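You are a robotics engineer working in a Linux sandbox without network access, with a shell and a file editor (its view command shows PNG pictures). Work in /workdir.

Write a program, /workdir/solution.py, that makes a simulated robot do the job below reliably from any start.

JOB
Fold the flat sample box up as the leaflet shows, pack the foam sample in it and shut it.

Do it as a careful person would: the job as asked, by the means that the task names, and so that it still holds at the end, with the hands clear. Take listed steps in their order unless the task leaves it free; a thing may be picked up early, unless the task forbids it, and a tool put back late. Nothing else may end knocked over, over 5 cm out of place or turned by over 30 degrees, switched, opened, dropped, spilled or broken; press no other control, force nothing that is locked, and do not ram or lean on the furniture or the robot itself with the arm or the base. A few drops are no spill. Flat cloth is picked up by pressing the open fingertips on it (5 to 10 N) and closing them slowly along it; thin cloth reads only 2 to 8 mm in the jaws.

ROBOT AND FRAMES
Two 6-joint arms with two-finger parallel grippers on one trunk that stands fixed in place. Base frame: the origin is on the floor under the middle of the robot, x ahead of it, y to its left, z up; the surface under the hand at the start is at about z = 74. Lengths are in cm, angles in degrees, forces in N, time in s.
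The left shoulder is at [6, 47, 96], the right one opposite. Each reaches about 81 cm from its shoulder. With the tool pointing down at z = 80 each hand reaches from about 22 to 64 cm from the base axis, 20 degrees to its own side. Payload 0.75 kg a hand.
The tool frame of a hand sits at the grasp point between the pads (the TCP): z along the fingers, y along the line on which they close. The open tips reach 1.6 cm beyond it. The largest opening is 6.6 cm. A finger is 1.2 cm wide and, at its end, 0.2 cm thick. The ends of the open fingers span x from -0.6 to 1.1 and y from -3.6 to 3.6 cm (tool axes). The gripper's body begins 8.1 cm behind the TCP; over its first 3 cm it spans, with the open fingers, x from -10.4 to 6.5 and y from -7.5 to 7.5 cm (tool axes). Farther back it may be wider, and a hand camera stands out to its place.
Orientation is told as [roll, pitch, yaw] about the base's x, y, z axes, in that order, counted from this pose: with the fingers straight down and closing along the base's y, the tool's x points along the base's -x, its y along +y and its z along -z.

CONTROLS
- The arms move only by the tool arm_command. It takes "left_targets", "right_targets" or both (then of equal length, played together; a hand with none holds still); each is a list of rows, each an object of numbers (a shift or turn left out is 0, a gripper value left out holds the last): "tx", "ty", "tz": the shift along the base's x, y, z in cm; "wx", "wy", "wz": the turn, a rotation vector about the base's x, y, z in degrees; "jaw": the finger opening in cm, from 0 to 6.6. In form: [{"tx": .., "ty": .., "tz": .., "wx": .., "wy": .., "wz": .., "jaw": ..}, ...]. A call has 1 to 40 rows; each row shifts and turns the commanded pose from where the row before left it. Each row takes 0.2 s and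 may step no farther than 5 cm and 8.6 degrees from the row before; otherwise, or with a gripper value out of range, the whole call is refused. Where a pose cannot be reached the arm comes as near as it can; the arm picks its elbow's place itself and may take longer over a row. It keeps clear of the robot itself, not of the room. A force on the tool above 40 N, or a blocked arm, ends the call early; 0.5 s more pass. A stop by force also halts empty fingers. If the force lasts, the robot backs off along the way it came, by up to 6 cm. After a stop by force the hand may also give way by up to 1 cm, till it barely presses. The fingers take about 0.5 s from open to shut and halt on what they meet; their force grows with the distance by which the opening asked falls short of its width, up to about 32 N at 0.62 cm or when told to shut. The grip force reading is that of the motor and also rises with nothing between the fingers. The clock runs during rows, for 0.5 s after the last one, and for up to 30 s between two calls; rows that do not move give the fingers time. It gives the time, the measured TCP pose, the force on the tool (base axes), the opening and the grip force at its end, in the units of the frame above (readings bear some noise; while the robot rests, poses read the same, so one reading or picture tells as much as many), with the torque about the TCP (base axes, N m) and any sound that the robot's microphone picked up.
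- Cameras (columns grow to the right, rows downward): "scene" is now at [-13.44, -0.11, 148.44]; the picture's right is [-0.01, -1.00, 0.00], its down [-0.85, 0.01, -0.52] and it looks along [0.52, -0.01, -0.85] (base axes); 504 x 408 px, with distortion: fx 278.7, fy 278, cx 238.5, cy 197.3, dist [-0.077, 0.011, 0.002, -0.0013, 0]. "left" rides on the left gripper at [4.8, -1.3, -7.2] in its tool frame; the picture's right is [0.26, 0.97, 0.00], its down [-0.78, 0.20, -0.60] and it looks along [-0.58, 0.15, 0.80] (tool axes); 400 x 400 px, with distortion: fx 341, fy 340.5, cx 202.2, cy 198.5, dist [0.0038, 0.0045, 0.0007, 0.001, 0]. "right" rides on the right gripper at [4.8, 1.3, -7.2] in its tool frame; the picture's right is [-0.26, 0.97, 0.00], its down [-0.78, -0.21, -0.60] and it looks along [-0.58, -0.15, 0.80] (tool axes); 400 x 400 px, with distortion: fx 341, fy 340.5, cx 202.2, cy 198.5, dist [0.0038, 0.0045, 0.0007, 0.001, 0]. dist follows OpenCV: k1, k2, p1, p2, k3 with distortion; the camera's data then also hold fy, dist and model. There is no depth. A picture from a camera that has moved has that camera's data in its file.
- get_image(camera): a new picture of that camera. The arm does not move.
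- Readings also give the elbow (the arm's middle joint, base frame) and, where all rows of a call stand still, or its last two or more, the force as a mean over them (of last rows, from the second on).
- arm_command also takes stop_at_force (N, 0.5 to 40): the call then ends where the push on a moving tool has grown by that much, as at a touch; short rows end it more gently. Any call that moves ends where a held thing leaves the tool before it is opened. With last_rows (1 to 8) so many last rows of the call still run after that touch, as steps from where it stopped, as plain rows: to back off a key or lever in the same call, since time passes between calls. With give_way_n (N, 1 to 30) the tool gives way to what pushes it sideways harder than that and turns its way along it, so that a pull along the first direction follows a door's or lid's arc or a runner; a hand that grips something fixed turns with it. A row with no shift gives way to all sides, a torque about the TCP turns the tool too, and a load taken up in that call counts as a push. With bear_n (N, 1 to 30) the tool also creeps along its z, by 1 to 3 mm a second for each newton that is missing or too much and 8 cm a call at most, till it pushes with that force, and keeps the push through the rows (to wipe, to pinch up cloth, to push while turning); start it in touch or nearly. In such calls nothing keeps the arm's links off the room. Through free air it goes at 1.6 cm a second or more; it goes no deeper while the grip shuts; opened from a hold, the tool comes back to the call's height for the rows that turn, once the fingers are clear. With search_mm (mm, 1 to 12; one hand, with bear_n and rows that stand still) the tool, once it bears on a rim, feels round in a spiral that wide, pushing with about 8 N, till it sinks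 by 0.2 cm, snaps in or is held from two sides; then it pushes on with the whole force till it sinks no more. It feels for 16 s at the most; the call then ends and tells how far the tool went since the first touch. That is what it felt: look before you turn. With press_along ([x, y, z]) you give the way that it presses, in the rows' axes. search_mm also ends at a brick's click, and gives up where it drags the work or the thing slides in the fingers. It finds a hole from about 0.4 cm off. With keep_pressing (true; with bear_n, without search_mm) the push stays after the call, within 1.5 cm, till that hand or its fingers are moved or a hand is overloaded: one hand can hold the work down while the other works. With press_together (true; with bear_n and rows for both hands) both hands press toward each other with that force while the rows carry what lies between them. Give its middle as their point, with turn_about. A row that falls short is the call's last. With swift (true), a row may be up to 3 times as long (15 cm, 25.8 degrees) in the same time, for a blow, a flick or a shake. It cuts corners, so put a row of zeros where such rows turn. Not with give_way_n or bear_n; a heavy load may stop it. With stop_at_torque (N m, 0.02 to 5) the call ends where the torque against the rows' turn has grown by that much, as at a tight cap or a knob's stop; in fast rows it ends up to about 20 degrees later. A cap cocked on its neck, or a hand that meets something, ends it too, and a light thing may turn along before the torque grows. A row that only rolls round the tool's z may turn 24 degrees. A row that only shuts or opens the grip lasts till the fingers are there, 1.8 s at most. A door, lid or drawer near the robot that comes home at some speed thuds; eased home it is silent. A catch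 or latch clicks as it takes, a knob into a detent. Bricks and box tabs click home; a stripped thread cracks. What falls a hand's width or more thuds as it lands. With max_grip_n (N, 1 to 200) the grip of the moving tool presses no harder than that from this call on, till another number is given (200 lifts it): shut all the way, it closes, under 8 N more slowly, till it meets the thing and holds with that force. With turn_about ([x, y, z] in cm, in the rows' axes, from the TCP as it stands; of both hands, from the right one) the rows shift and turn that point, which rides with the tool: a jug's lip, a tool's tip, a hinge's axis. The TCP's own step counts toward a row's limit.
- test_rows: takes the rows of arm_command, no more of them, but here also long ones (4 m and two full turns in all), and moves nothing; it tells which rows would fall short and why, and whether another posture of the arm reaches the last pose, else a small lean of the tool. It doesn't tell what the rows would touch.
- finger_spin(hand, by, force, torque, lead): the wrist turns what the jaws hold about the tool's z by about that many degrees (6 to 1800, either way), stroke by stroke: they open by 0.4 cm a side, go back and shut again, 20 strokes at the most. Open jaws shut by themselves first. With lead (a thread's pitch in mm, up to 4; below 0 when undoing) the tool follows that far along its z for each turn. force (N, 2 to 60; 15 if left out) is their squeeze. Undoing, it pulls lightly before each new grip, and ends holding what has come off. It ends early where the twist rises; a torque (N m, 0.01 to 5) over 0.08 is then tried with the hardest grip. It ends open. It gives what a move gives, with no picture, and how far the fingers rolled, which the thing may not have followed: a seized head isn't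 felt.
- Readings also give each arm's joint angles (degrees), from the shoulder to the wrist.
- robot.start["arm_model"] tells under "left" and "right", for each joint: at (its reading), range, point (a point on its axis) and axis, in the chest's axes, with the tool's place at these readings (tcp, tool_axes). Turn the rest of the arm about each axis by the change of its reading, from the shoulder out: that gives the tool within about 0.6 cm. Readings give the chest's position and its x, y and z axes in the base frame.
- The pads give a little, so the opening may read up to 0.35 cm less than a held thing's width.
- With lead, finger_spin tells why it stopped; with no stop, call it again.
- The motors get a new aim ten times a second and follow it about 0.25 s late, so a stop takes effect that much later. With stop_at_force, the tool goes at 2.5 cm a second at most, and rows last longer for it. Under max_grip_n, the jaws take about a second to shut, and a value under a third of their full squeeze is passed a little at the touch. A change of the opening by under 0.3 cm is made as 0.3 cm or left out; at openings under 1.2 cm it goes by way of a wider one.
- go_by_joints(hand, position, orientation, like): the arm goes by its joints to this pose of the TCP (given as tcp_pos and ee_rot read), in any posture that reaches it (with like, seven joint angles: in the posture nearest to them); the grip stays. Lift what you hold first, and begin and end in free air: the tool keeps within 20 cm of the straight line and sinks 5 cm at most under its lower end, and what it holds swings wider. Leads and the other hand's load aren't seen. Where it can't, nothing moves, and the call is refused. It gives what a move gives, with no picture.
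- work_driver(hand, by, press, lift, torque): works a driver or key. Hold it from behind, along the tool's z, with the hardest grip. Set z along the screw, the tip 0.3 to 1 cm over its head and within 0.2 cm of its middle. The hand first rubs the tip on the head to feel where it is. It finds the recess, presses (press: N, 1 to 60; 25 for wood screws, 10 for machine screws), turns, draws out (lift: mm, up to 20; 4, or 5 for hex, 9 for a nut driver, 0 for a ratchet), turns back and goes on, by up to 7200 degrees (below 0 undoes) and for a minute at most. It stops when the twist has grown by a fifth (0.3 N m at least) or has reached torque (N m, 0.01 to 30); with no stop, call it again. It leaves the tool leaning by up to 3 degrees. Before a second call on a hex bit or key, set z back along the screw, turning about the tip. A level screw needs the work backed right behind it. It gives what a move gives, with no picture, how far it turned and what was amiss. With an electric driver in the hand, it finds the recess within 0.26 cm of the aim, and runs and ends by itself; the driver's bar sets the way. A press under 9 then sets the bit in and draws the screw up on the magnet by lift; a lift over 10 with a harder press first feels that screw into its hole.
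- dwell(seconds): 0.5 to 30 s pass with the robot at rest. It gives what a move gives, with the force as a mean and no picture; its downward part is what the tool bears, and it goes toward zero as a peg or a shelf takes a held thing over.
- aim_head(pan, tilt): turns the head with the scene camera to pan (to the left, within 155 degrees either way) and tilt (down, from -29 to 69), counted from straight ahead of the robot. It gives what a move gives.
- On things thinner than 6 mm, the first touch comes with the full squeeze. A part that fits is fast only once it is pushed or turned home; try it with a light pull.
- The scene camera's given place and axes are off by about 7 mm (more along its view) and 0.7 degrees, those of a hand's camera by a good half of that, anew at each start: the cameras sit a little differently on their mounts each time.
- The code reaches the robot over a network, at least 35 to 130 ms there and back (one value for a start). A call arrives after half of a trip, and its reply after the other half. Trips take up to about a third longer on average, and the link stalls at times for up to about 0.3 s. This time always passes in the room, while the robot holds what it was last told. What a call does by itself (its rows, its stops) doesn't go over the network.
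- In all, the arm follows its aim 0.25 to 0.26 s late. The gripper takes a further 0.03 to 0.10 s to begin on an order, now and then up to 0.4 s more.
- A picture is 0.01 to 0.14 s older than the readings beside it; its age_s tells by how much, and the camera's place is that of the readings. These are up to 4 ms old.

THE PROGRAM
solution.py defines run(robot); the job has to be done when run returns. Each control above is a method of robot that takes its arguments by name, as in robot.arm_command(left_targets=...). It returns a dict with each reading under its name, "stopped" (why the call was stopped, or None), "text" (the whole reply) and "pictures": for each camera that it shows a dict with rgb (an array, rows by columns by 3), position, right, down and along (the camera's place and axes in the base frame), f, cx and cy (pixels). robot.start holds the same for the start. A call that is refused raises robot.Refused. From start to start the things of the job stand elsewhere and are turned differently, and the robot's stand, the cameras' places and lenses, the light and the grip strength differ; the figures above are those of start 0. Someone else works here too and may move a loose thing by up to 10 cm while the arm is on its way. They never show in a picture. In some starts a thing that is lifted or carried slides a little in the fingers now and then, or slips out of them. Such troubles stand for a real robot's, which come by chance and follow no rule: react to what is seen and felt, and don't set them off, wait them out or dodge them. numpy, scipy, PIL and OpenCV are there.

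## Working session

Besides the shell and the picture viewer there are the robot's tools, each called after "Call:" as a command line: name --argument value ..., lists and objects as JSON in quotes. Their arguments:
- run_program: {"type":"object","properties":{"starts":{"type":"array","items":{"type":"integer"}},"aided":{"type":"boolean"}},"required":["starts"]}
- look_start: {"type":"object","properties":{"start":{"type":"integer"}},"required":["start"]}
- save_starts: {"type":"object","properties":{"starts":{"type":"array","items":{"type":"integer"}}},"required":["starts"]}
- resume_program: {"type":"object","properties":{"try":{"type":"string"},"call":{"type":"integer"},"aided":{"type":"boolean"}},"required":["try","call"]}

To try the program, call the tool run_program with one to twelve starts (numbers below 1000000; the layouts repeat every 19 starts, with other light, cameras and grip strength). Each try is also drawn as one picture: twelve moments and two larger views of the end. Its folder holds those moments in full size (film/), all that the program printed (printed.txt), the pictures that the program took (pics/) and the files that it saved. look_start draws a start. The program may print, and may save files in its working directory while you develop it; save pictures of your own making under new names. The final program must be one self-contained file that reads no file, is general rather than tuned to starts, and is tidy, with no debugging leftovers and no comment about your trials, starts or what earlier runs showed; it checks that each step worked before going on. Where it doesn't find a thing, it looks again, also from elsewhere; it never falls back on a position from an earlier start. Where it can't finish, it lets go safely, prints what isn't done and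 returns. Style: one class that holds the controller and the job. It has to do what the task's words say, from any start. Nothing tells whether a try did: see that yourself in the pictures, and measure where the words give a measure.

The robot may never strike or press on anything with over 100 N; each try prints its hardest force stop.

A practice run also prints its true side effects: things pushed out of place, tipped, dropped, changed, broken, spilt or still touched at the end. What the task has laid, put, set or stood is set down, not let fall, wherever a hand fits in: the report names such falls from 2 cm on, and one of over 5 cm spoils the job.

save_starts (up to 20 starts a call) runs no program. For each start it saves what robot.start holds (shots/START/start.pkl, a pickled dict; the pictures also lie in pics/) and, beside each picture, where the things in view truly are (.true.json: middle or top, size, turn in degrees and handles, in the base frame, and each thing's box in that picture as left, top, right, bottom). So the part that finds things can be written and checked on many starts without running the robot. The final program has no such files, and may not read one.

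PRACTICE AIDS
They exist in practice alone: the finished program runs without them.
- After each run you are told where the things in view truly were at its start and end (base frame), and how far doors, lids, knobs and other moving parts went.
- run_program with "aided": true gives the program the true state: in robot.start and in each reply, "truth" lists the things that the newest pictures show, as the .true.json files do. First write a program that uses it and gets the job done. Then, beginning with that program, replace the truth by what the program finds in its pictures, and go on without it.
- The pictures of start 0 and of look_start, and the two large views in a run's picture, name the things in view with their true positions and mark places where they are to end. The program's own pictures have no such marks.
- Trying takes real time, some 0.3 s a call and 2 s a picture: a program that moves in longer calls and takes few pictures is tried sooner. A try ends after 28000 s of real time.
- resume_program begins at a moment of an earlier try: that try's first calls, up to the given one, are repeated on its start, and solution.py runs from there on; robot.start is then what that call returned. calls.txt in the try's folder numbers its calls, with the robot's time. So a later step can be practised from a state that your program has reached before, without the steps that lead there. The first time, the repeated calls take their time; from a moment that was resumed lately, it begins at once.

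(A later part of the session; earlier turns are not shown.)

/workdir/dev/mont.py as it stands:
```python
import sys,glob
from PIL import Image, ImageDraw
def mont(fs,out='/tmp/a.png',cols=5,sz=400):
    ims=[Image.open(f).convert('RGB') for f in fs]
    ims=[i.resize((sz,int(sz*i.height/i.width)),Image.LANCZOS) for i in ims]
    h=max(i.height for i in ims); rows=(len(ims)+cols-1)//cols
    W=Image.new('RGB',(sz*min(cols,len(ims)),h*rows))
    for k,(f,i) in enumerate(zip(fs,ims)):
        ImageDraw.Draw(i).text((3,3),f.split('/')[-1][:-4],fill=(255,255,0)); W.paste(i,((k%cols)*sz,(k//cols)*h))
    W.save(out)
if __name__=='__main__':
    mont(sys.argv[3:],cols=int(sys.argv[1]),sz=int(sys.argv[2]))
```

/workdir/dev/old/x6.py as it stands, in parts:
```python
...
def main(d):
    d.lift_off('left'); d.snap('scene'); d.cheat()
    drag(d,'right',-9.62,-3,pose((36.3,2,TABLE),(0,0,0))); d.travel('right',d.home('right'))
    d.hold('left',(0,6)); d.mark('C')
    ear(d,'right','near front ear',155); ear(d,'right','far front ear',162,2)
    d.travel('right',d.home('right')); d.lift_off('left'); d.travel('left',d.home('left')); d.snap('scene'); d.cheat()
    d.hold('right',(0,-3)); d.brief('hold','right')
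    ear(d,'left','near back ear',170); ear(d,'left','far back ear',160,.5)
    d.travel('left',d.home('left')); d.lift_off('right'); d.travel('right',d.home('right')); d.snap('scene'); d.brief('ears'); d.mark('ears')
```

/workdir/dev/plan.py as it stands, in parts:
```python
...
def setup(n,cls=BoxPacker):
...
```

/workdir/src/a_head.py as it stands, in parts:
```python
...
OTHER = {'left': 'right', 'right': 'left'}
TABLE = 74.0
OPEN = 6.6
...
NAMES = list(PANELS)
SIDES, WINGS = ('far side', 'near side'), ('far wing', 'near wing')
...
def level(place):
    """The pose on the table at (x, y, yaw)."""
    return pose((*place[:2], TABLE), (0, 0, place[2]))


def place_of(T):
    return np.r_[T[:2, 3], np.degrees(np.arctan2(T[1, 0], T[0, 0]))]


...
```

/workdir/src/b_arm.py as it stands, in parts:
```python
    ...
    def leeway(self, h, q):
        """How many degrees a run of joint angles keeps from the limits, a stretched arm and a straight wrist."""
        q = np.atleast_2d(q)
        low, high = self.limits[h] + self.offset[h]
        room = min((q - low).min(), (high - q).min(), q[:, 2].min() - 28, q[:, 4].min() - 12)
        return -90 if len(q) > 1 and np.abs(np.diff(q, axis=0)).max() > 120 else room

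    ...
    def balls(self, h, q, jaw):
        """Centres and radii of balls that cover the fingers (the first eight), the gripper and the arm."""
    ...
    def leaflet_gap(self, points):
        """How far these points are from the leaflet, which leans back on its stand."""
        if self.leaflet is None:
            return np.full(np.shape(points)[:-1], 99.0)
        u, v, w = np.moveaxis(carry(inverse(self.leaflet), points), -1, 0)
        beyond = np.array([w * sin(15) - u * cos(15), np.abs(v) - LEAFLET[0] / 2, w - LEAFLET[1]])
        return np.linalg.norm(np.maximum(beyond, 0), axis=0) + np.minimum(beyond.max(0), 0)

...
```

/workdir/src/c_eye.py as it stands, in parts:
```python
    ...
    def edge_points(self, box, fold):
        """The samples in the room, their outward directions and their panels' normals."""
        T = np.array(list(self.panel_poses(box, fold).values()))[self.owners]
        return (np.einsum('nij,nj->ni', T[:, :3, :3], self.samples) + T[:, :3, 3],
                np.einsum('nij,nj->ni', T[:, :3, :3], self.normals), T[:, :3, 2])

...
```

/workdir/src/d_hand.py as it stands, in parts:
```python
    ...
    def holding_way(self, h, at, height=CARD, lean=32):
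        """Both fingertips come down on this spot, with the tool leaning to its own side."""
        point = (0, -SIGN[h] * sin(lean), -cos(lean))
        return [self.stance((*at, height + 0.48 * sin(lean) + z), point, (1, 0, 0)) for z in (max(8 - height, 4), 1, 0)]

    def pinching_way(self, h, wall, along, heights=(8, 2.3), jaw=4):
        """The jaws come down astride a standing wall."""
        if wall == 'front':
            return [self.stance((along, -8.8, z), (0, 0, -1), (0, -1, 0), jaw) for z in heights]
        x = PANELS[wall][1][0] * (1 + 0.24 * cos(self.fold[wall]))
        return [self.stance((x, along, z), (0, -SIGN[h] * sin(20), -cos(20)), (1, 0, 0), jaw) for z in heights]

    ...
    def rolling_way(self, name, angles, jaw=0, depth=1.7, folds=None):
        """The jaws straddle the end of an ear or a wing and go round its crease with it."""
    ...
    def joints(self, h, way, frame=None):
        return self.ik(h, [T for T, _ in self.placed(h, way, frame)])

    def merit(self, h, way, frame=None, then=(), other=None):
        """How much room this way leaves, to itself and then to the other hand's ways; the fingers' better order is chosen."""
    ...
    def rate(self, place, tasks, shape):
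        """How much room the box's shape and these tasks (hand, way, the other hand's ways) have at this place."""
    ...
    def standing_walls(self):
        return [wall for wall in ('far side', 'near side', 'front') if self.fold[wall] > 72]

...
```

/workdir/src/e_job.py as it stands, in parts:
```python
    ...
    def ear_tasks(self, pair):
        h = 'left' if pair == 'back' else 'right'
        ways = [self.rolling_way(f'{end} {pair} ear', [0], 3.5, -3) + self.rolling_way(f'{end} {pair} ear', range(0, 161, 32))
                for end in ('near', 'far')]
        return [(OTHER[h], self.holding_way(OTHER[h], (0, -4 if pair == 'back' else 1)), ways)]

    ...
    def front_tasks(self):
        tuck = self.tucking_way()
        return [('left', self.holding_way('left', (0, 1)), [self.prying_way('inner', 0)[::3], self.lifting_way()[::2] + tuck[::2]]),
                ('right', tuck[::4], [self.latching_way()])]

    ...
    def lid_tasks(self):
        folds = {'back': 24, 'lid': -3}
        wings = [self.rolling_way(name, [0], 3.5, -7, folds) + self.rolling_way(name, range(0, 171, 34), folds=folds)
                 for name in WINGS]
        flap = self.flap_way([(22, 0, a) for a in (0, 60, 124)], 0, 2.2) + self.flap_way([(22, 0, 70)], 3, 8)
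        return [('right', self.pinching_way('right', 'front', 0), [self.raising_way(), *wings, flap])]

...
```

```bash
cd /workdir; python3 - <<'E'
import json,numpy as np
np.set_printoptions(precision=2,suppress=True)
for s in (4,13,18):
  print(s)
  for r in sorted([r for r in json.load(open(f'/workdir/runs/064_start{s}/res.json')) if 'p1' in r and r['a0']<.5],key=lambda r:(r['mode'],r['unload'],r['tilt'])):
    if s!=18 or r['p1'][1]<.1: print(int(r['tilt']),r['bite'],r['mode'],r['step'],int(r['unload']),int(r['yaw']),*[' '.join(f'{x:.2f}' for x in np.array(r[k])-(5.16,0))+' |' for k in('p1','p2','p3')],r['a2'],r['a3'],f"{r['shift'][0]:.1f}")
E
```

```text
4
4 0.5 forced 0.8 0 0 0.79 -0.05 | 0.79 -0.05 | -0.35 0.61 | 0.0 0.3 -0.0
9 0.5 forced 0.25 0 0 0.47 -0.05 | 0.47 -0.05 | -0.18 0.69 | 0.0 8.1 -0.0
9 0.5 forced 0.25 0 0 0.79 -0.05 | 0.79 -0.05 | -0.09 0.72 | 0.0 7.9 -0.0
9 0.8 forced 0.1 0 0 0.26 -0.08 | 0.26 -0.08 | -0.24 0.71 | 0.0 8.4 -0.1
0 1.5 forced 0.8 1 25 0.20 0.21 | -1.43 0.21 | -1.40 1.31 | 0.1 0.1 0.0
4 1.5 forced 0.8 1 25 0.07 -0.04 | -0.24 -0.00 | -0.37 0.76 | 0.7 9.0 -0.3
4 1.5 forced 0.8 1 25 0.14 -0.03 | -0.07 0.06 | -0.23 0.91 | 1.4 11.0 -0.2
9 1.1 forced 0.25 1 25 0.31 -0.04 | 0.02 -0.05 | -0.17 0.66 | 0.1 7.6 -0.2
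9 0.5 forced 0.1 1 0 0.94 -0.02 | -0.03 -0.02 | -0.42 0.88 | 0.0 0.2 0.0
9 0.8 forced 0.8 1 0 0.51 -0.03 | -0.11 0.01 | -0.17 0.88 | 0.1 10.3 -0.0
9 1.5 forced 0.1 1 25 0.07 -0.00 | -0.26 -0.01 | -0.49 0.77 | 0.1 8.9 -0.4
9 0.5 forced 0.25 1 0 0.85 -0.01 | -0.03 -0.02 | -0.74 0.80 | 0.0 0.0 -0.0
0 1.5 nat.4 0.25 0 0 -0.91 0.20 | -0.91 0.20 | -1.66 0.90 | 0.1 0.0 0.0
0 0.8 nat.4 0.1 0 0 -0.68 0.13 | -0.68 0.13 | -0.93 1.07 | 0.1 0.1 0.1
4 0.8 nat.4 0.8 0 25 0.21 -0.05 | 0.21 -0.05 | -0.11 0.64 | -0.0 7.6 -0.2
4 1.1 nat.4 0.8 0 0 -0.03 -0.04 | -0.03 -0.04 | -0.37 0.85 | 0.0 -0.1 -0.0
0 1.5 nat.4 0.8 1 0 -1.00 0.17 | -1.43 0.11 | -1.52 1.07 | 0.1 0.1 0.1
0 1.1 nat.4 0.8 1 0 -0.67 0.17 | -0.95 0.13 | -1.18 0.95 | 0.1 0.1 -0.0
4 0.8 nat.4 0.8 1 0 0.00 -0.07 | -0.16 -0.03 | -0.23 0.74 | 0.4 8.7 -0.1
4 0.5 nat.4 0.1 1 0 0.14 -0.07 | 0.01 -0.06 | -0.14 0.67 | 0.3 8.1 -0.0
4 0.8 nat.4 0.1 1 0 0.01 -0.07 | -0.07 -0.04 | -0.25 0.75 | 0.3 8.9 -0.1
4 1.1 nat.8 0.25 0 0 -0.03 -0.04 | -0.03 -0.04 | -0.84 0.96 | 0.1 0.0 -0.1
0 0.8 nat.8 0.8 1 0 -0.04 0.19 | -0.74 0.12 | -0.81 1.12 | 0.0 0.0 0.0
4 1.5 nat.8 0.8 1 25 0.16 -0.02 | -0.30 0.02 | -0.45 0.87 | 1.0 10.4 -0.4
4 0.5 nat.8 0.1 1 0 0.71 -0.06 | -0.06 -0.04 | -0.24 0.55 | 0.1 6.5 -0.1
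13
0 0.5 forced 0.25 0 25 0.57 0.23 | 0.57 0.23 | -0.47 1.33 | 0.1 0.1 0.0
0 0.5 forced 0.1 0 25 0.59 0.19 | 0.59 0.19 | -0.59 1.28 | 0.5 0.5 0.1
9 1.1 forced 0.25 0 0 0.02 -0.02 | 0.02 -0.02 | -0.30 1.11 | 0.0 11.9 -0.2
9 0.8 forced 0.25 0 0 0.13 0.03 | 0.13 0.03 | -0.96 0.94 | 0.2 0.0 -0.1
9 1.1 forced 0.8 0 25 0.15 0.03 | 0.15 0.03 | -0.14 1.39 | 0.3 15.5 -0.2
0 0.8 forced 0.8 1 0 0.18 0.25 | -1.05 0.17 | -0.96 1.22 | 0.1 0.1 0.0
4 1.5 forced 0.8 1 0 -0.21 -0.03 | -0.54 0.29 | -0.69 1.26 | 3.6 13.8 -0.6
4 1.1 forced 0.8 1 25 0.06 -0.02 | -0.07 0.36 | -0.19 1.28 | 4.3 14.2 -0.3
4 0.5 forced 0.1 1 0 0.34 -0.04 | -0.04 0.37 | -0.80 0.84 | 4.6 0.4 0.0
4 0.8 forced 0.8 1 25 0.30 -0.04 | 0.21 0.26 | 0.02 1.29 | 3.8 14.9 -0.1
9 0.5 forced 0.8 1 0 0.45 -0.01 | -0.06 0.10 | -0.54 0.90 | 1.2 0.0 -0.0
9 1.1 nat.4 0.25 0 0 -0.69 0.15 | -0.69 0.15 | -1.09 1.25 | 0.0 0.0 0.0
9 1.1 nat.4 0.1 0 0 -0.11 0.38 | -0.11 0.38 | -1.28 1.45 | 4.4 0.0 -0.2
4 1.1 nat.4 0.8 1 0 -0.24 0.00 | -0.40 -0.02 | -0.52 0.97 | 0.2 11.2 -0.4
4 1.1 nat.4 0.25 1 0 -0.18 0.23 | -0.46 0.37 | -1.19 1.14 | 4.1 0.0 -0.5
9 1.1 nat.4 0.8 1 0 -0.25 0.20 | -0.42 0.35 | -1.47 0.88 | 3.6 0.2 -0.4
4 0.8 nat.8 0.25 0 0 -0.04 -0.02 | -0.04 -0.02 | -0.41 1.12 | 0.1 13.1 -0.3
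9 1.5 nat.8 0.25 0 0 -0.24 0.02 | -0.24 0.02 | -0.69 1.23 | 0.3 13.6 -0.5
0 0.5 nat.8 0.25 1 0 -0.11 0.24 | -0.64 0.30 | -0.72 1.28 | 0.0 0.0 0.0
4 1.5 nat.8 0.1 1 25 -0.08 0.00 | -0.34 0.40 | -0.55 0.95 | 4.9 11.0 -0.6
4 0.8 nat.8 0.8 1 25 0.24 -0.03 | 0.01 0.09 | -0.75 1.01 | 1.4 0.0 -0.2
9 0.8 nat.8 0.25 1 0 0.01 -0.00 | -0.13 0.19 | -0.90 0.68 | 1.7 0.2 -0.2
18
4 1.1 forced 0.8 0 0 -0.12 0.00 | -0.12 0.00 | -0.31 0.21 | 0.3 2.6 0.1
4 0.8 forced 0.1 0 25 0.05 0.05 | 0.05 0.05 | 0.03 0.41 | -0.0 3.0 0.2
4 0.5 forced 0.8 0 0 0.26 0.06 | 0.26 0.06 | -0.09 0.32 | 0.4 1.8 0.0
9 1.5 forced 0.8 0 0 -0.32 0.02 | -0.32 0.02 | -0.74 0.37 | 0.1 3.3 0.5
4 1.5 forced 0.25 1 25 -0.00 0.00 | -0.14 0.07 | -0.65 0.27 | 0.0 2.6 0.7
4 0.5 forced 0.8 1 25 0.20 0.01 | 0.15 0.05 | 0.13 0.58 | 0.3 6.2 -0.0
4 0.8 forced 0.25 1 25 0.08 0.03 | 0.06 0.05 | 0.04 0.37 | 0.1 2.3 0.1
4 0.5 forced 0.25 1 0 0.31 0.03 | -0.15 0.05 | -0.41 0.67 | -0.0 0.2 0.0
4 0.8 forced 0.8 1 25 0.10 0.05 | 0.10 0.04 | 0.15 0.29 | 0.1 2.4 0.1
9 1.1 forced 0.1 1 25 0.14 0.03 | 0.09 0.07 | 0.13 0.21 | -0.0 -0.0 0.0
4 0.8 nat.4 0.8 0 25 0.13 0.06 | 0.13 0.06 | 0.14 0.47 | -0.0 4.1 -0.0
9 0.8 nat.4 0.25 0 25 -0.43 0.05 | -0.43 0.05 | -0.38 0.55 | 0.3 3.4 0.6
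9 0.8 nat.4 0.25 0 0 -0.09 0.03 | -0.09 0.03 | -0.09 0.43 | -0.0 3.0 0.0
4 1.1 nat.4 0.1 1 25 -0.25 0.02 | -0.46 0.06 | -1.36 1.19 | 0.0 1.1 0.9
4 0.5 nat.4 0.1 1 0 0.16 -0.01 | -0.03 0.02 | -0.37 1.25 | 0.0 0.7 -0.0
4 0.5 nat.4 0.1 1 0 -0.08 0.03 | -0.06 0.01 | -0.15 0.49 | 0.4 5.0 0.0
4 1.5 nat.4 0.25 1 0 -1.29 0.03 | -1.44 0.05 | -1.58 1.14 | -0.0 0.4 1.5
9 0.5 nat.4 0.1 1 25 0.08 0.09 | 0.09 0.04 | -0.15 0.80 | 0.1 1.1 0.0
9 1.5 nat.4 0.25 1 0 -0.15 0.06 | -0.16 0.06 | -0.11 0.10 | -0.0 -0.0 -0.0
9 1.1 nat.8 0.25 0 0 -0.25 0.00 | -0.25 0.00 | -0.25 0.67 | -0.0 6.7 0.3
9 1.1 nat.8 0.1 0 0 -0.14 0.06 | -0.14 0.06 | -0.11 0.52 | -0.0 5.1 0.0
9 0.8 nat.8 0.8 1 0 -0.20 0.04 | -0.17 0.03 | -0.20 0.87 | 0.0 7.1 0.2
```

```bash
cd /workdir; python3 - <<'E'
import json,numpy as np
np.set_printoptions(precision=2,suppress=True)
for r in sorted(json.load(open(f'/workdir/runs/064_start18/res.json')),key=lambda r:(r['mode'],r['bite'])):
    if r['tilt']>0: print(int(r['tilt']),r['bite'],r['mode'],int(r['yaw']),*([' '.join(f'{x:.2f}' for x in np.array(r['p1'])-(5.16,0)),r['a0'],r['f1'],f"{r['shift'][0]:.1f}"] if 'p1' in r else ['STUCK']))
E
grep -A4 "^63 " runs/063_start13/texts.txt | cut -c1-200
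```

```text
4 0.5 forced 25 0.20 0.01 0.3 [-16.5, 11.5, 13.0] -0.0
4 0.5 forced 0 0.26 0.06 0.4 [-15.5, 11.3, 11.6] 0.0
4 0.5 forced 0 0.31 0.03 0.0 [-12.8, 9.8, 4.0] 0.0
4 0.8 forced 25 0.05 0.05 -0.0 [-20.0, 13.3, 14.2] 0.2
4 0.8 forced 25 0.08 0.03 0.2 [-18.8, 11.9, 11.9] 0.1
4 0.8 forced 25 0.10 0.05 0.2 [-17.6, 13.8, 8.6] 0.1
4 0.8 forced 0 -0.05 0.01 0.8 [-16.3, 12.9, 6.8] 0.0
4 1.1 forced 0 -0.12 -0.00 0.7 [-20.4, 14.4, 16.0] 0.2
4 1.1 forced 0 -0.12 0.00 0.4 [-20.5, 12.9, 15.7] 0.1
9 1.1 forced 25 0.14 0.03 0.0 [-21.9, 17.8, 12.6] 0.0
9 1.1 forced 0 -0.13 0.09 0.7 [-19.5, 13.3, 9.8] 0.0
4 1.5 forced 25 -0.00 0.00 0.0 [-26.5, 16.6, 23.6] 0.7
9 1.5 forced 0 -0.10 0.03 0.6 [-23.1, 16.3, 18.4] 0.6
9 1.5 forced 0 -0.32 0.02 0.2 [-18.5, 14.0, 14.2] 0.5
4 1.5 forced 0 -0.13 0.00 0.8 [-21.6, 14.4, 17.4] -0.0
4 0.5 nat.4 0 0.16 -0.01 0.0 [-13.3, 10.2, 9.9] -0.0
4 0.5 nat.4 0 -0.08 0.03 0.4 [-15.9, 12.7, 13.9] 0.0
9 0.5 nat.4 25 0.08 0.09 0.2 [-15.7, 11.0, 8.6] 0.0
9 0.8 nat.4 25 -0.43 0.05 0.4 [-14.9, 11.0, 13.4] 0.6
4 0.8 nat.4 0 -0.15 0.01 0.7 [-20.7, 13.9, 14.0] 0.0
9 0.8 nat.4 0 -0.09 0.03 -0.0 [-15.7, 11.2, 9.4] 0.0
4 0.8 nat.4 25 0.13 0.06 0.0 [-23.8, 15.3, 13.0] -0.0
4 1.1 nat.4 25 -0.25 0.02 0.0 [-16.5, 11.3, 11.0] 0.9
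9 1.1 nat.4 0 -0.18 -0.00 1.2 [-20.9, 13.7, 12.9] 0.1
9 1.1 nat.4 0 -0.11 0.01 1.1 [-20.0, 13.9, 12.7] 0.0
4 1.1 nat.4 0 -0.07 -0.04 0.8 [-20.9, 16.7, 10.4] 0.0
4 1.5 nat.4 0 -1.29 0.03 0.1 [-11.0, 8.0, 8.6] 1.5
9 1.5 nat.4 25 0.07 0.02 0.9 [-26.5, 19.5, 16.6] 0.0
9 1.5 nat.4 0 -0.15 0.06 0.0 [-23.4, 17.7, 14.5] -0.0
9 1.5 nat.4 0 -0.11 0.01 0.5 [-27.0, 19.7, 15.1] -0.0
9 0.5 nat.8 0 STUCK
9 0.5 nat.8 0 0.12 0.06 0.8 [-16.6, 13.3, 14.0] 0.0
4 0.5 nat.8 25 0.20 0.03 0.8 [-17.9, 13.3, 14.9] -0.0
9 0.8 nat.8 0 -0.20 0.04 0.1 [-20.2, 12.0, 15.1] 0.2
9 0.8 nat.8 0 -0.15 0.08 0.6 [-19.9, 13.6, 15.0] -0.0
4 0.8 nat.8 25 0.17 0.03 0.9 [-20.4, 13.1, 13.1] -0.0
9 1.1 nat.8 0 -0.25 0.00 -0.0 [-20.9, 11.3, 13.6] 0.3
4 1.1 nat.8 0 -0.22 -0.01 0.7 [-21.7, 14.4, 14.5] 0.2
9 1.1 nat.8 0 -0.14 0.06 -0.0 [-22.4, 16.0, 11.8] 0.0
4 1.1 nat.8 0 -0.08 -0.02 0.7 [-24.3, 18.0, 17.4] 0.0
4 1.5 nat.8 25 STUCK
9 1.5 nat.8 25 STUCK
9 1.5 nat.8 0 -0.16 0.08 0.9 [-22.4, 15.8, 15.4] 0.0
63 arm_command clock: 149.6
left_tcp_pos: [28.61, 22.37, 75.84]
left_ee_rot: [4.9, 3.6, -100.2]
left_force: [-2.3, 2.2, 4.2]
left_moment: [-0.18, 0.25, -0.03]
```

```bash
cd /workdir; cat > /tmp/p2.py <<'E'
__name__='x'
exec(open('/workdir/dev/plan.py').read())
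def why(b,h,way,box,other=False):
    b.merit(h,way,box,other=other); q=b.joints(h,way,box); c,r=b.balls(h,q,max(j for _,j in way)); x,z=c[...,0],c[...,2]
    o=dict(lee=b.leeway(h,q)/3,plat=(np.hypot(np.maximum(x-17,0),np.maximum(z-83.5,0))-r).min(),tab=(z-TABLE-r)[:,8:].min(),leaf=(b.leaflet_gap(c)-r).min())
    if other is not False:
        t,s=b.balls(OTHER[h],other,OPEN); o['oth']=(np.linalg.norm(c[:,:,None]-t[:,None],axis=-1)-r[:,None]-s).min()
    return q,' '.join(f'{k}={v:.1f}' for k,v in o.items() if v<4)
def expl(b,tasks,place):
    for h,way,then in tasks:
        b.merit(h,way,level(place),then,other=False); q=b.joints(h,way,level(place))
        print('   ',h,why(b,h,way,level(place))[1],'|',' | '.join(why(b,OTHER[h],w,level(place),q[-1])[1] for w in then))
def best(b,tasks):
    shape=b.edge_points(np.eye(4),b.fold)[0][::3]
    P=sorted(((b.rate(np.array(p,float),tasks,shape),p) for p in itertools.product(range(28,42,2),range(-12,22,4),range(-24,37,8))),reverse=True)
    print('  ',[(round(r,1),p) for r,p in P[:3]],'n>=2:',sum(r>=2 for r,p in P)); expl(b,tasks,P[0][1])
for n in map(int,sys.argv[1:]):
    b=setup(n); print(n,place_of(b.leaflet))
    b.fold.update({'far side':86,'near side':86})
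    for pair in ('back','front'):
        t=b.ear_tasks(pair); print(pair); best(b,t)
    b.fold.update({k:88 for k in NAMES if 'ear' in k}); print('front'); best(b,b.front_tasks())
    b.fold.update(front=90,top=90,inner=90); (h,w,then),=b.lid_tasks()
    print('lid all'); best(b,[(h,w,then)])
    for k,t in zip(('raise','far','near','flap'),then): print(k); best(b,[(h,w,[t])])
E
python3 /tmp/p2.py 6 > /tmp/pa.txt & python3 /tmp/p2.py 3 8 ; wait; cat /tmp/pa.txt
```

```text
3 [50.2  8.6 -2. ]
back
   [(np.float64(2.2), (36, 12, 8)), (np.float64(2.1), (36, 8, 8)), (np.float64(2.0), (36, 16, 8))] n>=2: 7
    right  | plat=2.4 oth=3.4 | leaf=2.2
front
   [(np.float64(1.7), (34, -12, 8)), (np.float64(1.7), (34, -4, 0)), (np.float64(1.7), (32, -4, 8))] n>=2: 0
    left  | plat=3.4 oth=1.7 | leaf=2.3 oth=2.4
front
   [(np.float64(2.5), (34, -8, 0)), (np.float64(2.5), (34, -4, 0)), (np.float64(2.5), (34, -4, 8))] n>=2: 6
    left  |  | tab=3.8 oth=2.5
    right tab=4.0 | plat=2.6 oth=2.7
lid all
   [(np.float64(2.2), (30, 16, -16)), (np.float64(2.2), (30, 12, -16)), (np.float64(1.6), (34, 12, -8))] n>=2: 2
    right lee=2.5 plat=3.5 | tab=3.8 | tab=3.5 | plat=3.6 tab=3.5 | 
raise
   [(3.5, (36, 8, 8)), (3.5, (36, 4, 8)), (3.5, (36, 0, 8))] n>=2: 53
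    right  | tab=3.8
far
   [(3.5, (36, 8, 8)), (3.5, (36, 4, 8)), (3.5, (36, 0, 8))] n>=2: 63
    right  | tab=3.5
near
   [(np.float64(2.2), (30, 16, -16)), (np.float64(2.2), (30, 12, -16)), (np.float64(1.6), (34, 12, -8))] n>=2: 2
    right lee=2.5 plat=3.5 | plat=3.6 tab=3.5
flap
   [(3.5, (36, 8, 8)), (3.5, (36, 4, 8)), (3.5, (36, 0, 8))] n>=2: 60
    right  | 
8 [54.3 26.7 46. ]
back
   [(np.float64(2.7), (40, 4, 32)), (np.float64(2.4), (40, 4, 24)), (np.float64(2.2), (38, 8, 24))] n>=2: 3
    right lee=2.7 tab=3.6 | plat=3.5 oth=3.5 | oth=3.5
front
   [(np.float64(-1.5), (40, 0, 0)), (np.float64(-1.7), (36, 4, 0)), (np.float64(-2.1), (28, 12, -8))] n>=2: 0
    left  | oth=1.7 | lee=0.3 oth=2.4
front
   [(np.float64(0.3), (38, 4, 16)), (np.float64(0.1), (34, 8, 16)), (np.float64(-0.1), (38, 4, 8))] n>=2: 0
    left lee=1.7 tab=3.6 |  | lee=1.9 tab=3.8 oth=2.5
    right lee=2.4 tab=4.0 | lee=1.9 oth=2.7
lid all
   [(np.float64(-2.7), (30, 16, 0)), (np.float64(-3.0), (36, 12, 16)), (np.float64(-3.0), (36, 8, 16))] n>=2: 0
    right lee=1.2 | tab=3.8 | tab=3.5 leaf=-2.2 | plat=-2.7 tab=3.5 | leaf=2.8
raise
   [(np.float64(1.3), (40, 4, 16)), (np.float64(0.5), (36, 8, 16)), (np.float64(0.3), (38, 4, 16))] n>=2: 0
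    right  | tab=3.8 leaf=1.9
far
   [(np.float64(1.2), (40, 4, 32)), (np.float64(0.6), (38, 8, 24)), (np.float64(0.6), (40, 0, 32))] n>=2: 0
    right lee=3.3 | plat=2.8 tab=3.5 leaf=2.4
near
   [(np.float64(-1.1), (40, 4, 8)), (np.float64(-1.3), (40, 0, 8)), (np.float64(-1.3), (34, 8, 0))] n>=2: 0
    right  | plat=-1.1 tab=3.5
flap
   [(np.float64(1.3), (40, 4, 16)), (np.float64(1.2), (36, 8, 16)), (np.float64(0.6), (34, 12, 16))] n>=2: 0
    right  | 
6 [50.5 25.1 -4. ]
back
   [(np.float64(2.0), (34, 16, 0)), (np.float64(2.0), (34, 12, 0)), (np.float64(2.0), (36, 16, 8))] n>=2: 2
    right lee=4.0 | plat=2.0 oth=3.4 | leaf=2.3
front
   [(np.float64(1.7), (34, -12, 16)), (np.float64(1.7), (32, -4, 8)), (np.float64(1.7), (38, -8, 16))] n>=2: 0
    left  | oth=1.7 | oth=2.4
front
   [(np.float64(2.5), (34, 0, 0)), (np.float64(2.5), (36, 4, 8)), (np.float64(2.5), (34, -4, 0))] n>=2: 16
    left  |  | tab=3.8 oth=2.5
    right tab=4.0 | plat=2.6 oth=2.7
lid all
   [(np.float64(-0.6), (36, 12, 0)), (np.float64(-0.7), (32, 16, -8)), (np.float64(-0.9), (38, 12, 0))] n>=2: 0
    right lee=2.8 | tab=3.8 | tab=3.5 leaf=-0.6 | plat=-0.6 tab=3.5 | 
raise
   [(3.5, (36, 8, 8)), (3.5, (36, 4, 8)), (3.5, (36, 0, 8))] n>=2: 51
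    right  | tab=3.8
far
   [(3.5, (40, -8, 24)), (3.5, (40, -12, 24)), (3.5, (38, -4, 16))] n>=2: 59
    right  | tab=3.5
near
   [(np.float64(1.5), (30, 16, -16)), (np.float64(1.3), (30, 12, -16)), (np.float64(1.0), (30, 8, -16))] n>=2: 0
    right lee=2.5 plat=3.5 | plat=3.6 tab=3.5
flap
   [(3.5, (36, 8, 8)), (3.5, (36, 4, 8)), (3.5, (36, 0, 8))] n>=2: 56
    right  | 
```

```bash
cd /workdir; cat > /tmp/p3.py <<'E'
exec(open('/tmp/p2.py').read().split('for n in map')[0])
def fm(b,tasks,xs=range(30,43,2),ys=range(-8,17,4),yaws=(-10,0,10,20,30,40)):
    shape=b.edge_points(np.eye(4),b.fold)[0][::3]
    for x in xs: print(f'x={x}',' | '.join(''.join('  .' if (r:=b.rate(np.array((x,y,w),float),tasks,shape))<.5 else f'{r:3.0f}' for y in ys) for w in yaws))
if __name__=='x' and len(sys.argv)>1:
    b=setup(4); b.leaflet=None; b.on_table=lambda p:np.full(np.shape(p)[:-1],9.)
    b.fold.update({'far side':86,'near side':86})
    print('yaws -10..40, y -8..16')
    for name,h,spot in (('far front ear','right',(0,3)),('far front ear','left',(-3,3)),('near front ear','right',(0,3))):
        print(name,h); fm(b,[(OTHER[h],b.holding_way(OTHER[h],spot),[b.rolling_way(name,[0],3.5,-3)+b.rolling_way(name,range(0,161,32))])])
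    b.fold.update({k:88 for k in NAMES if 'ear' in k}); print('front'); fm(b,b.front_tasks())
    b.fold.update(front=90,top=90,inner=90,back=36,lid=32)
    for name in WINGS:
        print(name); fm(b,[('right',b.pinching_way('right','front',0),[b.rolling_way(name,[0],3.5,-7)+b.rolling_way(name,range(0,171,34))])])
E
python3 /tmp/p3.py 1
```

```text
yaws -10..40, y -8..16
far front ear right
x=30   2  2  2  2  2  .  . |   4  3  3  3  2  .  . |   2  1  .  1  .  .  . |   .  .  .  .  .  .  . |   .  .  .  .  .  .  . |   .  .  .  .  .  .  .
x=32   4  4  4  4  3  .  . |   4  4  4  4  .  .  . |   3  2  1  1  .  .  . |   1  .  .  .  .  .  . |   1  .  .  .  .  .  . |   .  .  .  .  .  .  .
x=34   4  4  4  4  .  .  . |   4  4  4  3  .  .  . |   3  2  2  .  .  .  . |   2  .  .  .  .  .  . |   1  .  .  .  .  .  . |   2  .  .  .  .  .  .
x=36   4  4  4  4  .  .  . |   4  4  4  .  .  .  . |   4  3  2  .  .  .  . |   2  1  .  .  .  .  . |   2  .  .  .  .  .  . |   3  .  .  .  .  .  .
x=38   4  4  4  2  .  .  . |   4  4  3  .  .  .  . |   4  4  .  .  .  .  . |   3  2  .  .  .  .  . |   2  .  .  .  .  .  . |   .  .  .  .  .  .  .
x=40   4  4  4  .  .  .  . |   4  4  .  .  .  .  . |   4  2  .  .  .  .  . |   3  .  .  .  .  .  . |   .  .  .  .  .  .  . |   .  .  .  .  .  .  .
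x=42   3  4  2  .  .  .  . |   4  3  .  .  .  .  . |   4  .  .  .  .  .  . |   1  .  .  .  .  .  . |   .  .  .  .  .  .  . |   .  .  .  .  .  .  .
far front ear left
x=30   .  .  .  .  .  .  . |   .  .  .  .  .  .  . |   .  .  .  .  .  .  . |   .  .  .  .  .  .  . |   .  .  .  .  .  .  . |   .  .  .  .  .  .  .
x=32   .  .  .  .  .  .  . |   .  .  .  .  .  .  . |   .  .  .  .  .  .  . |   .  .  .  .  .  .  . |   .  .  .  .  .  .  . |   .  .  .  .  .  .  .
x=34   .  .  .  .  .  .  . |   .  .  .  .  .  .  . |   .  .  .  .  .  .  . |   .  .  .  .  .  .  . |   .  .  .  .  .  .  . |   .  .  .  .  .  .  .
x=36   .  .  .  .  .  .  . |   .  .  .  .  .  .  . |   .  .  .  .  .  .  . |   .  .  .  .  .  .  . |   .  .  .  .  .  .  . |   .  .  .  .  .  .  .
x=38   .  .  .  .  .  .  . |   .  .  .  .  .  .  . |   .  .  .  .  .  .  . |   .  .  .  .  .  .  . |   .  .  .  .  .  .  . |   .  .  .  .  .  .  .
x=40   .  .  .  .  .  .  . |   .  .  .  .  .  .  . |   .  .  .  .  .  .  . |   .  .  .  .  .  .  . |   .  .  .  .  .  .  . |   .  .  .  .  .  .  .
x=42   .  .  .  .  .  .  . |   .  .  .  .  .  .  . |   .  .  .  .  .  .  . |   .  .  .  .  .  .  . |   .  .  .  .  .  .  . |   .  .  .  .  .  .  .
near front ear right
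x=30   .  .  .  .  .  .  . |   .  .  .  .  .  .  . |   .  .  .  .  .  .  . |   .  .  .  .  .  .  . |   .  .  .  .  .  .  . |   .  .  .  .  .  .  .
x=32   .  .  .  .  .  .  . |   .  .  .  .  .  .  . |   2  1  1  1  2  2  2 |   1  .  .  .  .  1  2 |   1  .  .  .  .  .  . |   .  .  .  .  .  .  .
x=34   .  .  .  .  .  .  . |   2  2  2  2  2  2  . |   3  2  2  2  2  3  1 |   1  .  .  .  .  1  2 |   1  .  .  .  .  .  . |   2  .  .  .  .  .  .
x=36   2  2  2  2  2  2  . |   3  3  3  3  3  3  . |   3  3  2  2  3  3  . |   2  1  .  .  .  1  . |   .  .  .  .  .  .  . |   2  .  .  .  .  .  .
x=38   3  3  3  3  2  1  . |   3  3  3  3  3  3  . |   3  3  3  3  3  3  . |   3  1  1  .  1  1  . |   .  .  .  .  .  .  . |   3  1  .  .  .  .  .
x=40   3  3  3  3  3  .  . |   3  3  3  3  3  2  . |   3  3  3  3  3  3  . |   3  2  1  1  1  2  . |   .  1  .  .  .  .  . |   3  1  .  .  .  .  .
x=42   3  3  3  3  3  .  . |   3  3  3  3  3  .  . |   3  3  3  3  3  2  . |   3  3  2  2  2  2  . |   1  1  .  .  .  .  . |   3  1  .  .  .  .  .
front
x=30   .  .  .  .  .  .  . |   .  .  .  .  .  .  . |   .  .  .  .  .  .  . |   .  .  .  .  .  .  . |   .  .  .  .  .  .  . |   .  .  .  .  .  .  .
x=32   .  .  .  .  .  .  . |   1  1  1  1  1  1  . |   2  2  1  1  1  .  . |   .  .  .  .  .  .  . |   .  .  .  .  .  .  . |   .  .  .  .  .  .  .
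x=34   2  2  2  2  2  2  . |   3  3  3  3  3  .  . |   1  3  2  2  2  .  . |   .  .  .  .  .  .  . |   .  .  .  .  .  .  . |   .  .  .  .  .  .  .
x=36   3  3  3  3  3  .  . |   3  3  3  3  3  .  . |   .  3  3  2  .  .  . |   .  1  1  .  .  .  . |   .  .  .  .  .  .  . |   .  .  .  .  .  .  .
x=38   3  3  3  3  3  .  . |   3  3  3  3  .  .  . |   .  3  3  3  .  .  . |   .  1  1  .  .  .  . |   .  .  .  .  .  .  . |   .  .  .  .  .  .  .
x=40   3  3  3  3  1  .  . |   1  3  3  3  .  .  . |   .  3  3  1  .  .  . |   .  .  .  .  .  .  . |   .  .  .  .  .  .  . |   .  .  .  .  .  .  .
x=42   2  3  3  3  .  .  . |   .  3  3  2  .  .  . |   .  3  3  .  .  .  . |   .  .  1  .  .  .  . |   .  .  .  .  .  .  . |   .  .  .  .  .  .  .
far wing
x=30   3  3  3  3  2  .  1 |   4  4  4  4  4  3  . |   2  2  2  2  2  2  . |   .  .  .  .  .  .  . |   .  .  .  .  .  .  . |   .  .  .  .  .  .  .
x=32   4  4  4  4  2  .  . |   4  4  4  4  4  2  . |   4  4  4  4  4  4  . |   1  1  1  1  1  1  . |   .  .  .  .  .  .  . |   .  .  .  .  .  .  .
x=34   4  4  4  3  2  .  . |   4  4  4  4  4  2  . |   4  4  4  4  4  3  . |   3  3  3  3  3  1  . |   .  .  .  .  .  .  . |   .  .  .  .  .  .  .
x=36   1  4  4  3  2  .  . |   4  4  4  4  4  2  . |   4  4  4  4  4  1  . |   4  4  4  4  4  .  . |   2  2  2  2  2  .  . |   1  1  1  1  .  .  .
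x=38   .  1  4  3  2  .  . |   4  4  4  4  4  .  . |   4  4  4  4  4  .  . |   4  4  4  4  3  .  . |   4  4  4  4  .  .  . |   3  3  3  3  .  .  .
x=40   .  .  .  3  2  .  . |   4  4  4  4  4  .  . |   4  4  4  4  3  .  . |   4  4  4  4  .  .  . |   4  4  4  4  .  .  . |   4  4  4  1  .  .  .
x=42   .  .  .  .  2  .  . |   2  4  4  4  3  .  . |   4  4  4  4  .  .  . |   4  4  4  4  .  .  . |   4  4  4  2  .  .  . |   4  4  3  .  .  .  .
near wing
x=30   3  3  3  3  1  3  2 |   4  4  4  4  4  4  1 |   2  2  2  2  2  2  . |   .  .  .  .  .  .  . |   .  .  .  .  .  .  . |   .  .  .  .  .  .  .
x=32   4  4  4  3  1  4  . |   4  4  4  4  4  4  . |   4  4  4  4  4  4  . |   1  1  1  1  1  1  . |   .  .  .  .  .  .  . |   .  .  .  .  .  .  .
x=34   4  4  4  2  2  4  . |   4  4  4  4  4  3  . |   4  4  4  4  4  3  . |   3  3  3  3  3  1  . |   .  .  .  .  .  .  . |   .  .  .  .  .  .  .
x=36   4  4  3  1  2  3  . |   4  4  4  4  4  2  . |   4  4  4  4  4  1  . |   4  4  4  4  4  .  . |   2  2  2  2  2  .  . |   1  1  1  1  .  .  .
x=38   4  4  3  .  2  2  . |   4  4  4  4  4  .  . |   4  4  4  4  4  .  . |   4  4  4  4  3  .  . |   4  4  4  4  .  .  . |   3  3  3  3  .  .  .
x=40   4  4  2  .  2  .  . |   4  4  4  4  3  .  . |   4  4  4  4  3  .  . |   4  4  4  4  .  .  . |   4  4  4  4  .  .  . |   4  4  4  1  .  .  .
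x=42   4  3  1  1  3  .  . |   4  4  4  4  3  .  . |   4  4  4  4  .  .  . |   4  4  4  4  .  .  . |   4  4  4  2  .  .  . |   4  4  3  .  .  .  .
```

```bash
cd /workdir; cat > /tmp/p4.py <<'E'
exec(open('/tmp/p2.py').read().split('for n in map')[0])
b=setup(8); print(b.limits['right'],b.limits['left'])
b.fold.update({'far side':86,'near side':86}); b.fold.update({k:88 for k in NAMES if 'ear' in k})
t=b.front_tasks()
for p in ((40,0,20),(40,0,28),(38,4,22)):
    print(p); expl(b,t,p)
    for h,w in (('right',t[0][2][0]),('right',t[0][2][1]),('right',t[1][1]),('left',t[1][2][0])):
        for b.flip[h] in (0,1):
            q=b.joints(h,w,level(p)); print('     ',h,b.flip[h],q.min(0),q.max(0))
E
python3 /tmp/p4.py; python3 dev/mont.py 1 756 $(ls runs/060_start27/pics/*scene.png | tail -1)
```

```text
[[-175. -104.    2. -175. -105. -175.]
 [ 175.   70.  178.  175.  126.  175.]] [[-175. -104.    2. -175. -105. -175.]
 [ 175.   70.  178.  175.  126.  175.]]
(40, 0, 20)
    left lee=2.2 tab=3.6 |  | lee=3.1 tab=3.8 oth=2.5
    right lee=3.3 tab=4.0 | lee=0.1 oth=2.7
      right 0 [  35.6   36.9   79.5    5.5   53.6 -167.5] [  37.8   45.1   81.2    5.9   61.9 -165.3]
      right 1 [35.4 37.9 77.5  5.4 54.6 12.4] [37.6 46.  79.3  5.9 62.8 14.6]
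      right 0 [  16.3   46.5   46.1    0.    60.5 -169.7] [ 45.3  58.8  72.   63.2  75.  175.1]
      right 1 [ 16.3  47.6  42.5   0.   61.5 -31. ] [45.  60.6 69.7 62.7 76.8 25. ]
      right 0 [  16.3   50.8   48.6    0.    60.5 -169.7] [ 44.4  58.3  70.8  62.1  73.1 175.1]
      right 1 [ 16.3  52.   45.2   0.   61.5 -31. ] [44.2 60.  68.5 61.7 74.8 24.2]
      left 0 [64.6 50.9 53.8 -2.  46.8 -5.3] [64.6 53.7 55.3 -1.9 51.1 -5.1]
      left 1 [ 64.6  49.7  56.6  -2.   45.2 174.6] [ 64.6  52.6  58.1  -1.9  49.5 174.8]
(40, 0, 28)
    left lee=0.8 tab=3.6 |  | lee=0.9 tab=3.8 oth=0.6
    right lee=0.9 tab=4.0 | lee=-0.2 oth=2.4
      right 0 [  34.9   41.9   70.7    5.4   58.6 -175.7] [  37.2   49.2   72.1    5.8   66.9 -173.5]
      right 1 [34.9 43.1 68.4  5.4 59.8  4.4] [37.1 50.3 69.8  5.7 68.   6.5]
      right 0 [  17.5   54.5   37.2    0.    70.  -175.3] [ 45.4  65.6  54.4  58.   84.5 173.1]
      right 1 [ 17.6  56.1  31.9   0.   71.4 -23.7] [45.2 67.3 51.2 57.7 85.6 17.2]
      right 0 [  17.5   57.2   39.6    0.    70.  -175.3] [ 44.6  65.6  54.4  57.2  84.5 173.1]
      right 1 [ 17.6  58.9  34.7   0.   71.4 -23.7] [44.4 67.3 51.2 56.9 85.6 16.4]
      left 0 [64.7 55.3 45.3 -6.1 51.3  4.1] [64.7 57.9 47.1 -5.7 55.7  4.6]
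      left 1 [  64.7   53.8   48.8   -6.2   49.5 -175.7] [  64.7   56.4   50.4   -5.9   53.8 -175.1]
(38, 4, 22)
    left lee=0.3 tab=3.6 |  | lee=-1.4 tab=3.8 oth=0.6
    right lee=0.6 tab=4.0 | oth=-1.0
      right 0 [  40.3   39.7   73.8    5.3   56.2 -164.4] [  42.5   47.8   76.1    5.6   64.1 -162.3]
      right 1 [40.1 40.8 71.7  5.2 57.3 15.5] [42.3 48.8 74.   5.6 65.  17.6]
      right 0 [  21.3   48.7   30.9    0.    61.2 -165.8] [ 49.4  66.4  69.3  63.1  82.6 179.4]
      right 1 [ 21.3  49.9  23.8   0.   62.3 -28.4] [49.1 70.  66.9 62.5 86.2 27.1]
      right 0 [  21.3   54.    35.3    0.    61.5 -165.8] [ 48.6  65.   68.3  62.2  79.8 179.4]
      right 1 [ 21.3  55.3  29.8   0.   62.7 -28.4] [48.3 67.7 65.9 61.7 82.5 26.3]
      left 0 [64.8 41.6 71.5 -3.8 38.3 -2. ] [64.8 44.9 72.8 -3.4 42.7 -1.6]
      left 1 [ 64.7  40.8  73.7  -3.9  37.  178. ] [ 64.7  44.1  74.8  -3.5  41.5 178.5]
```

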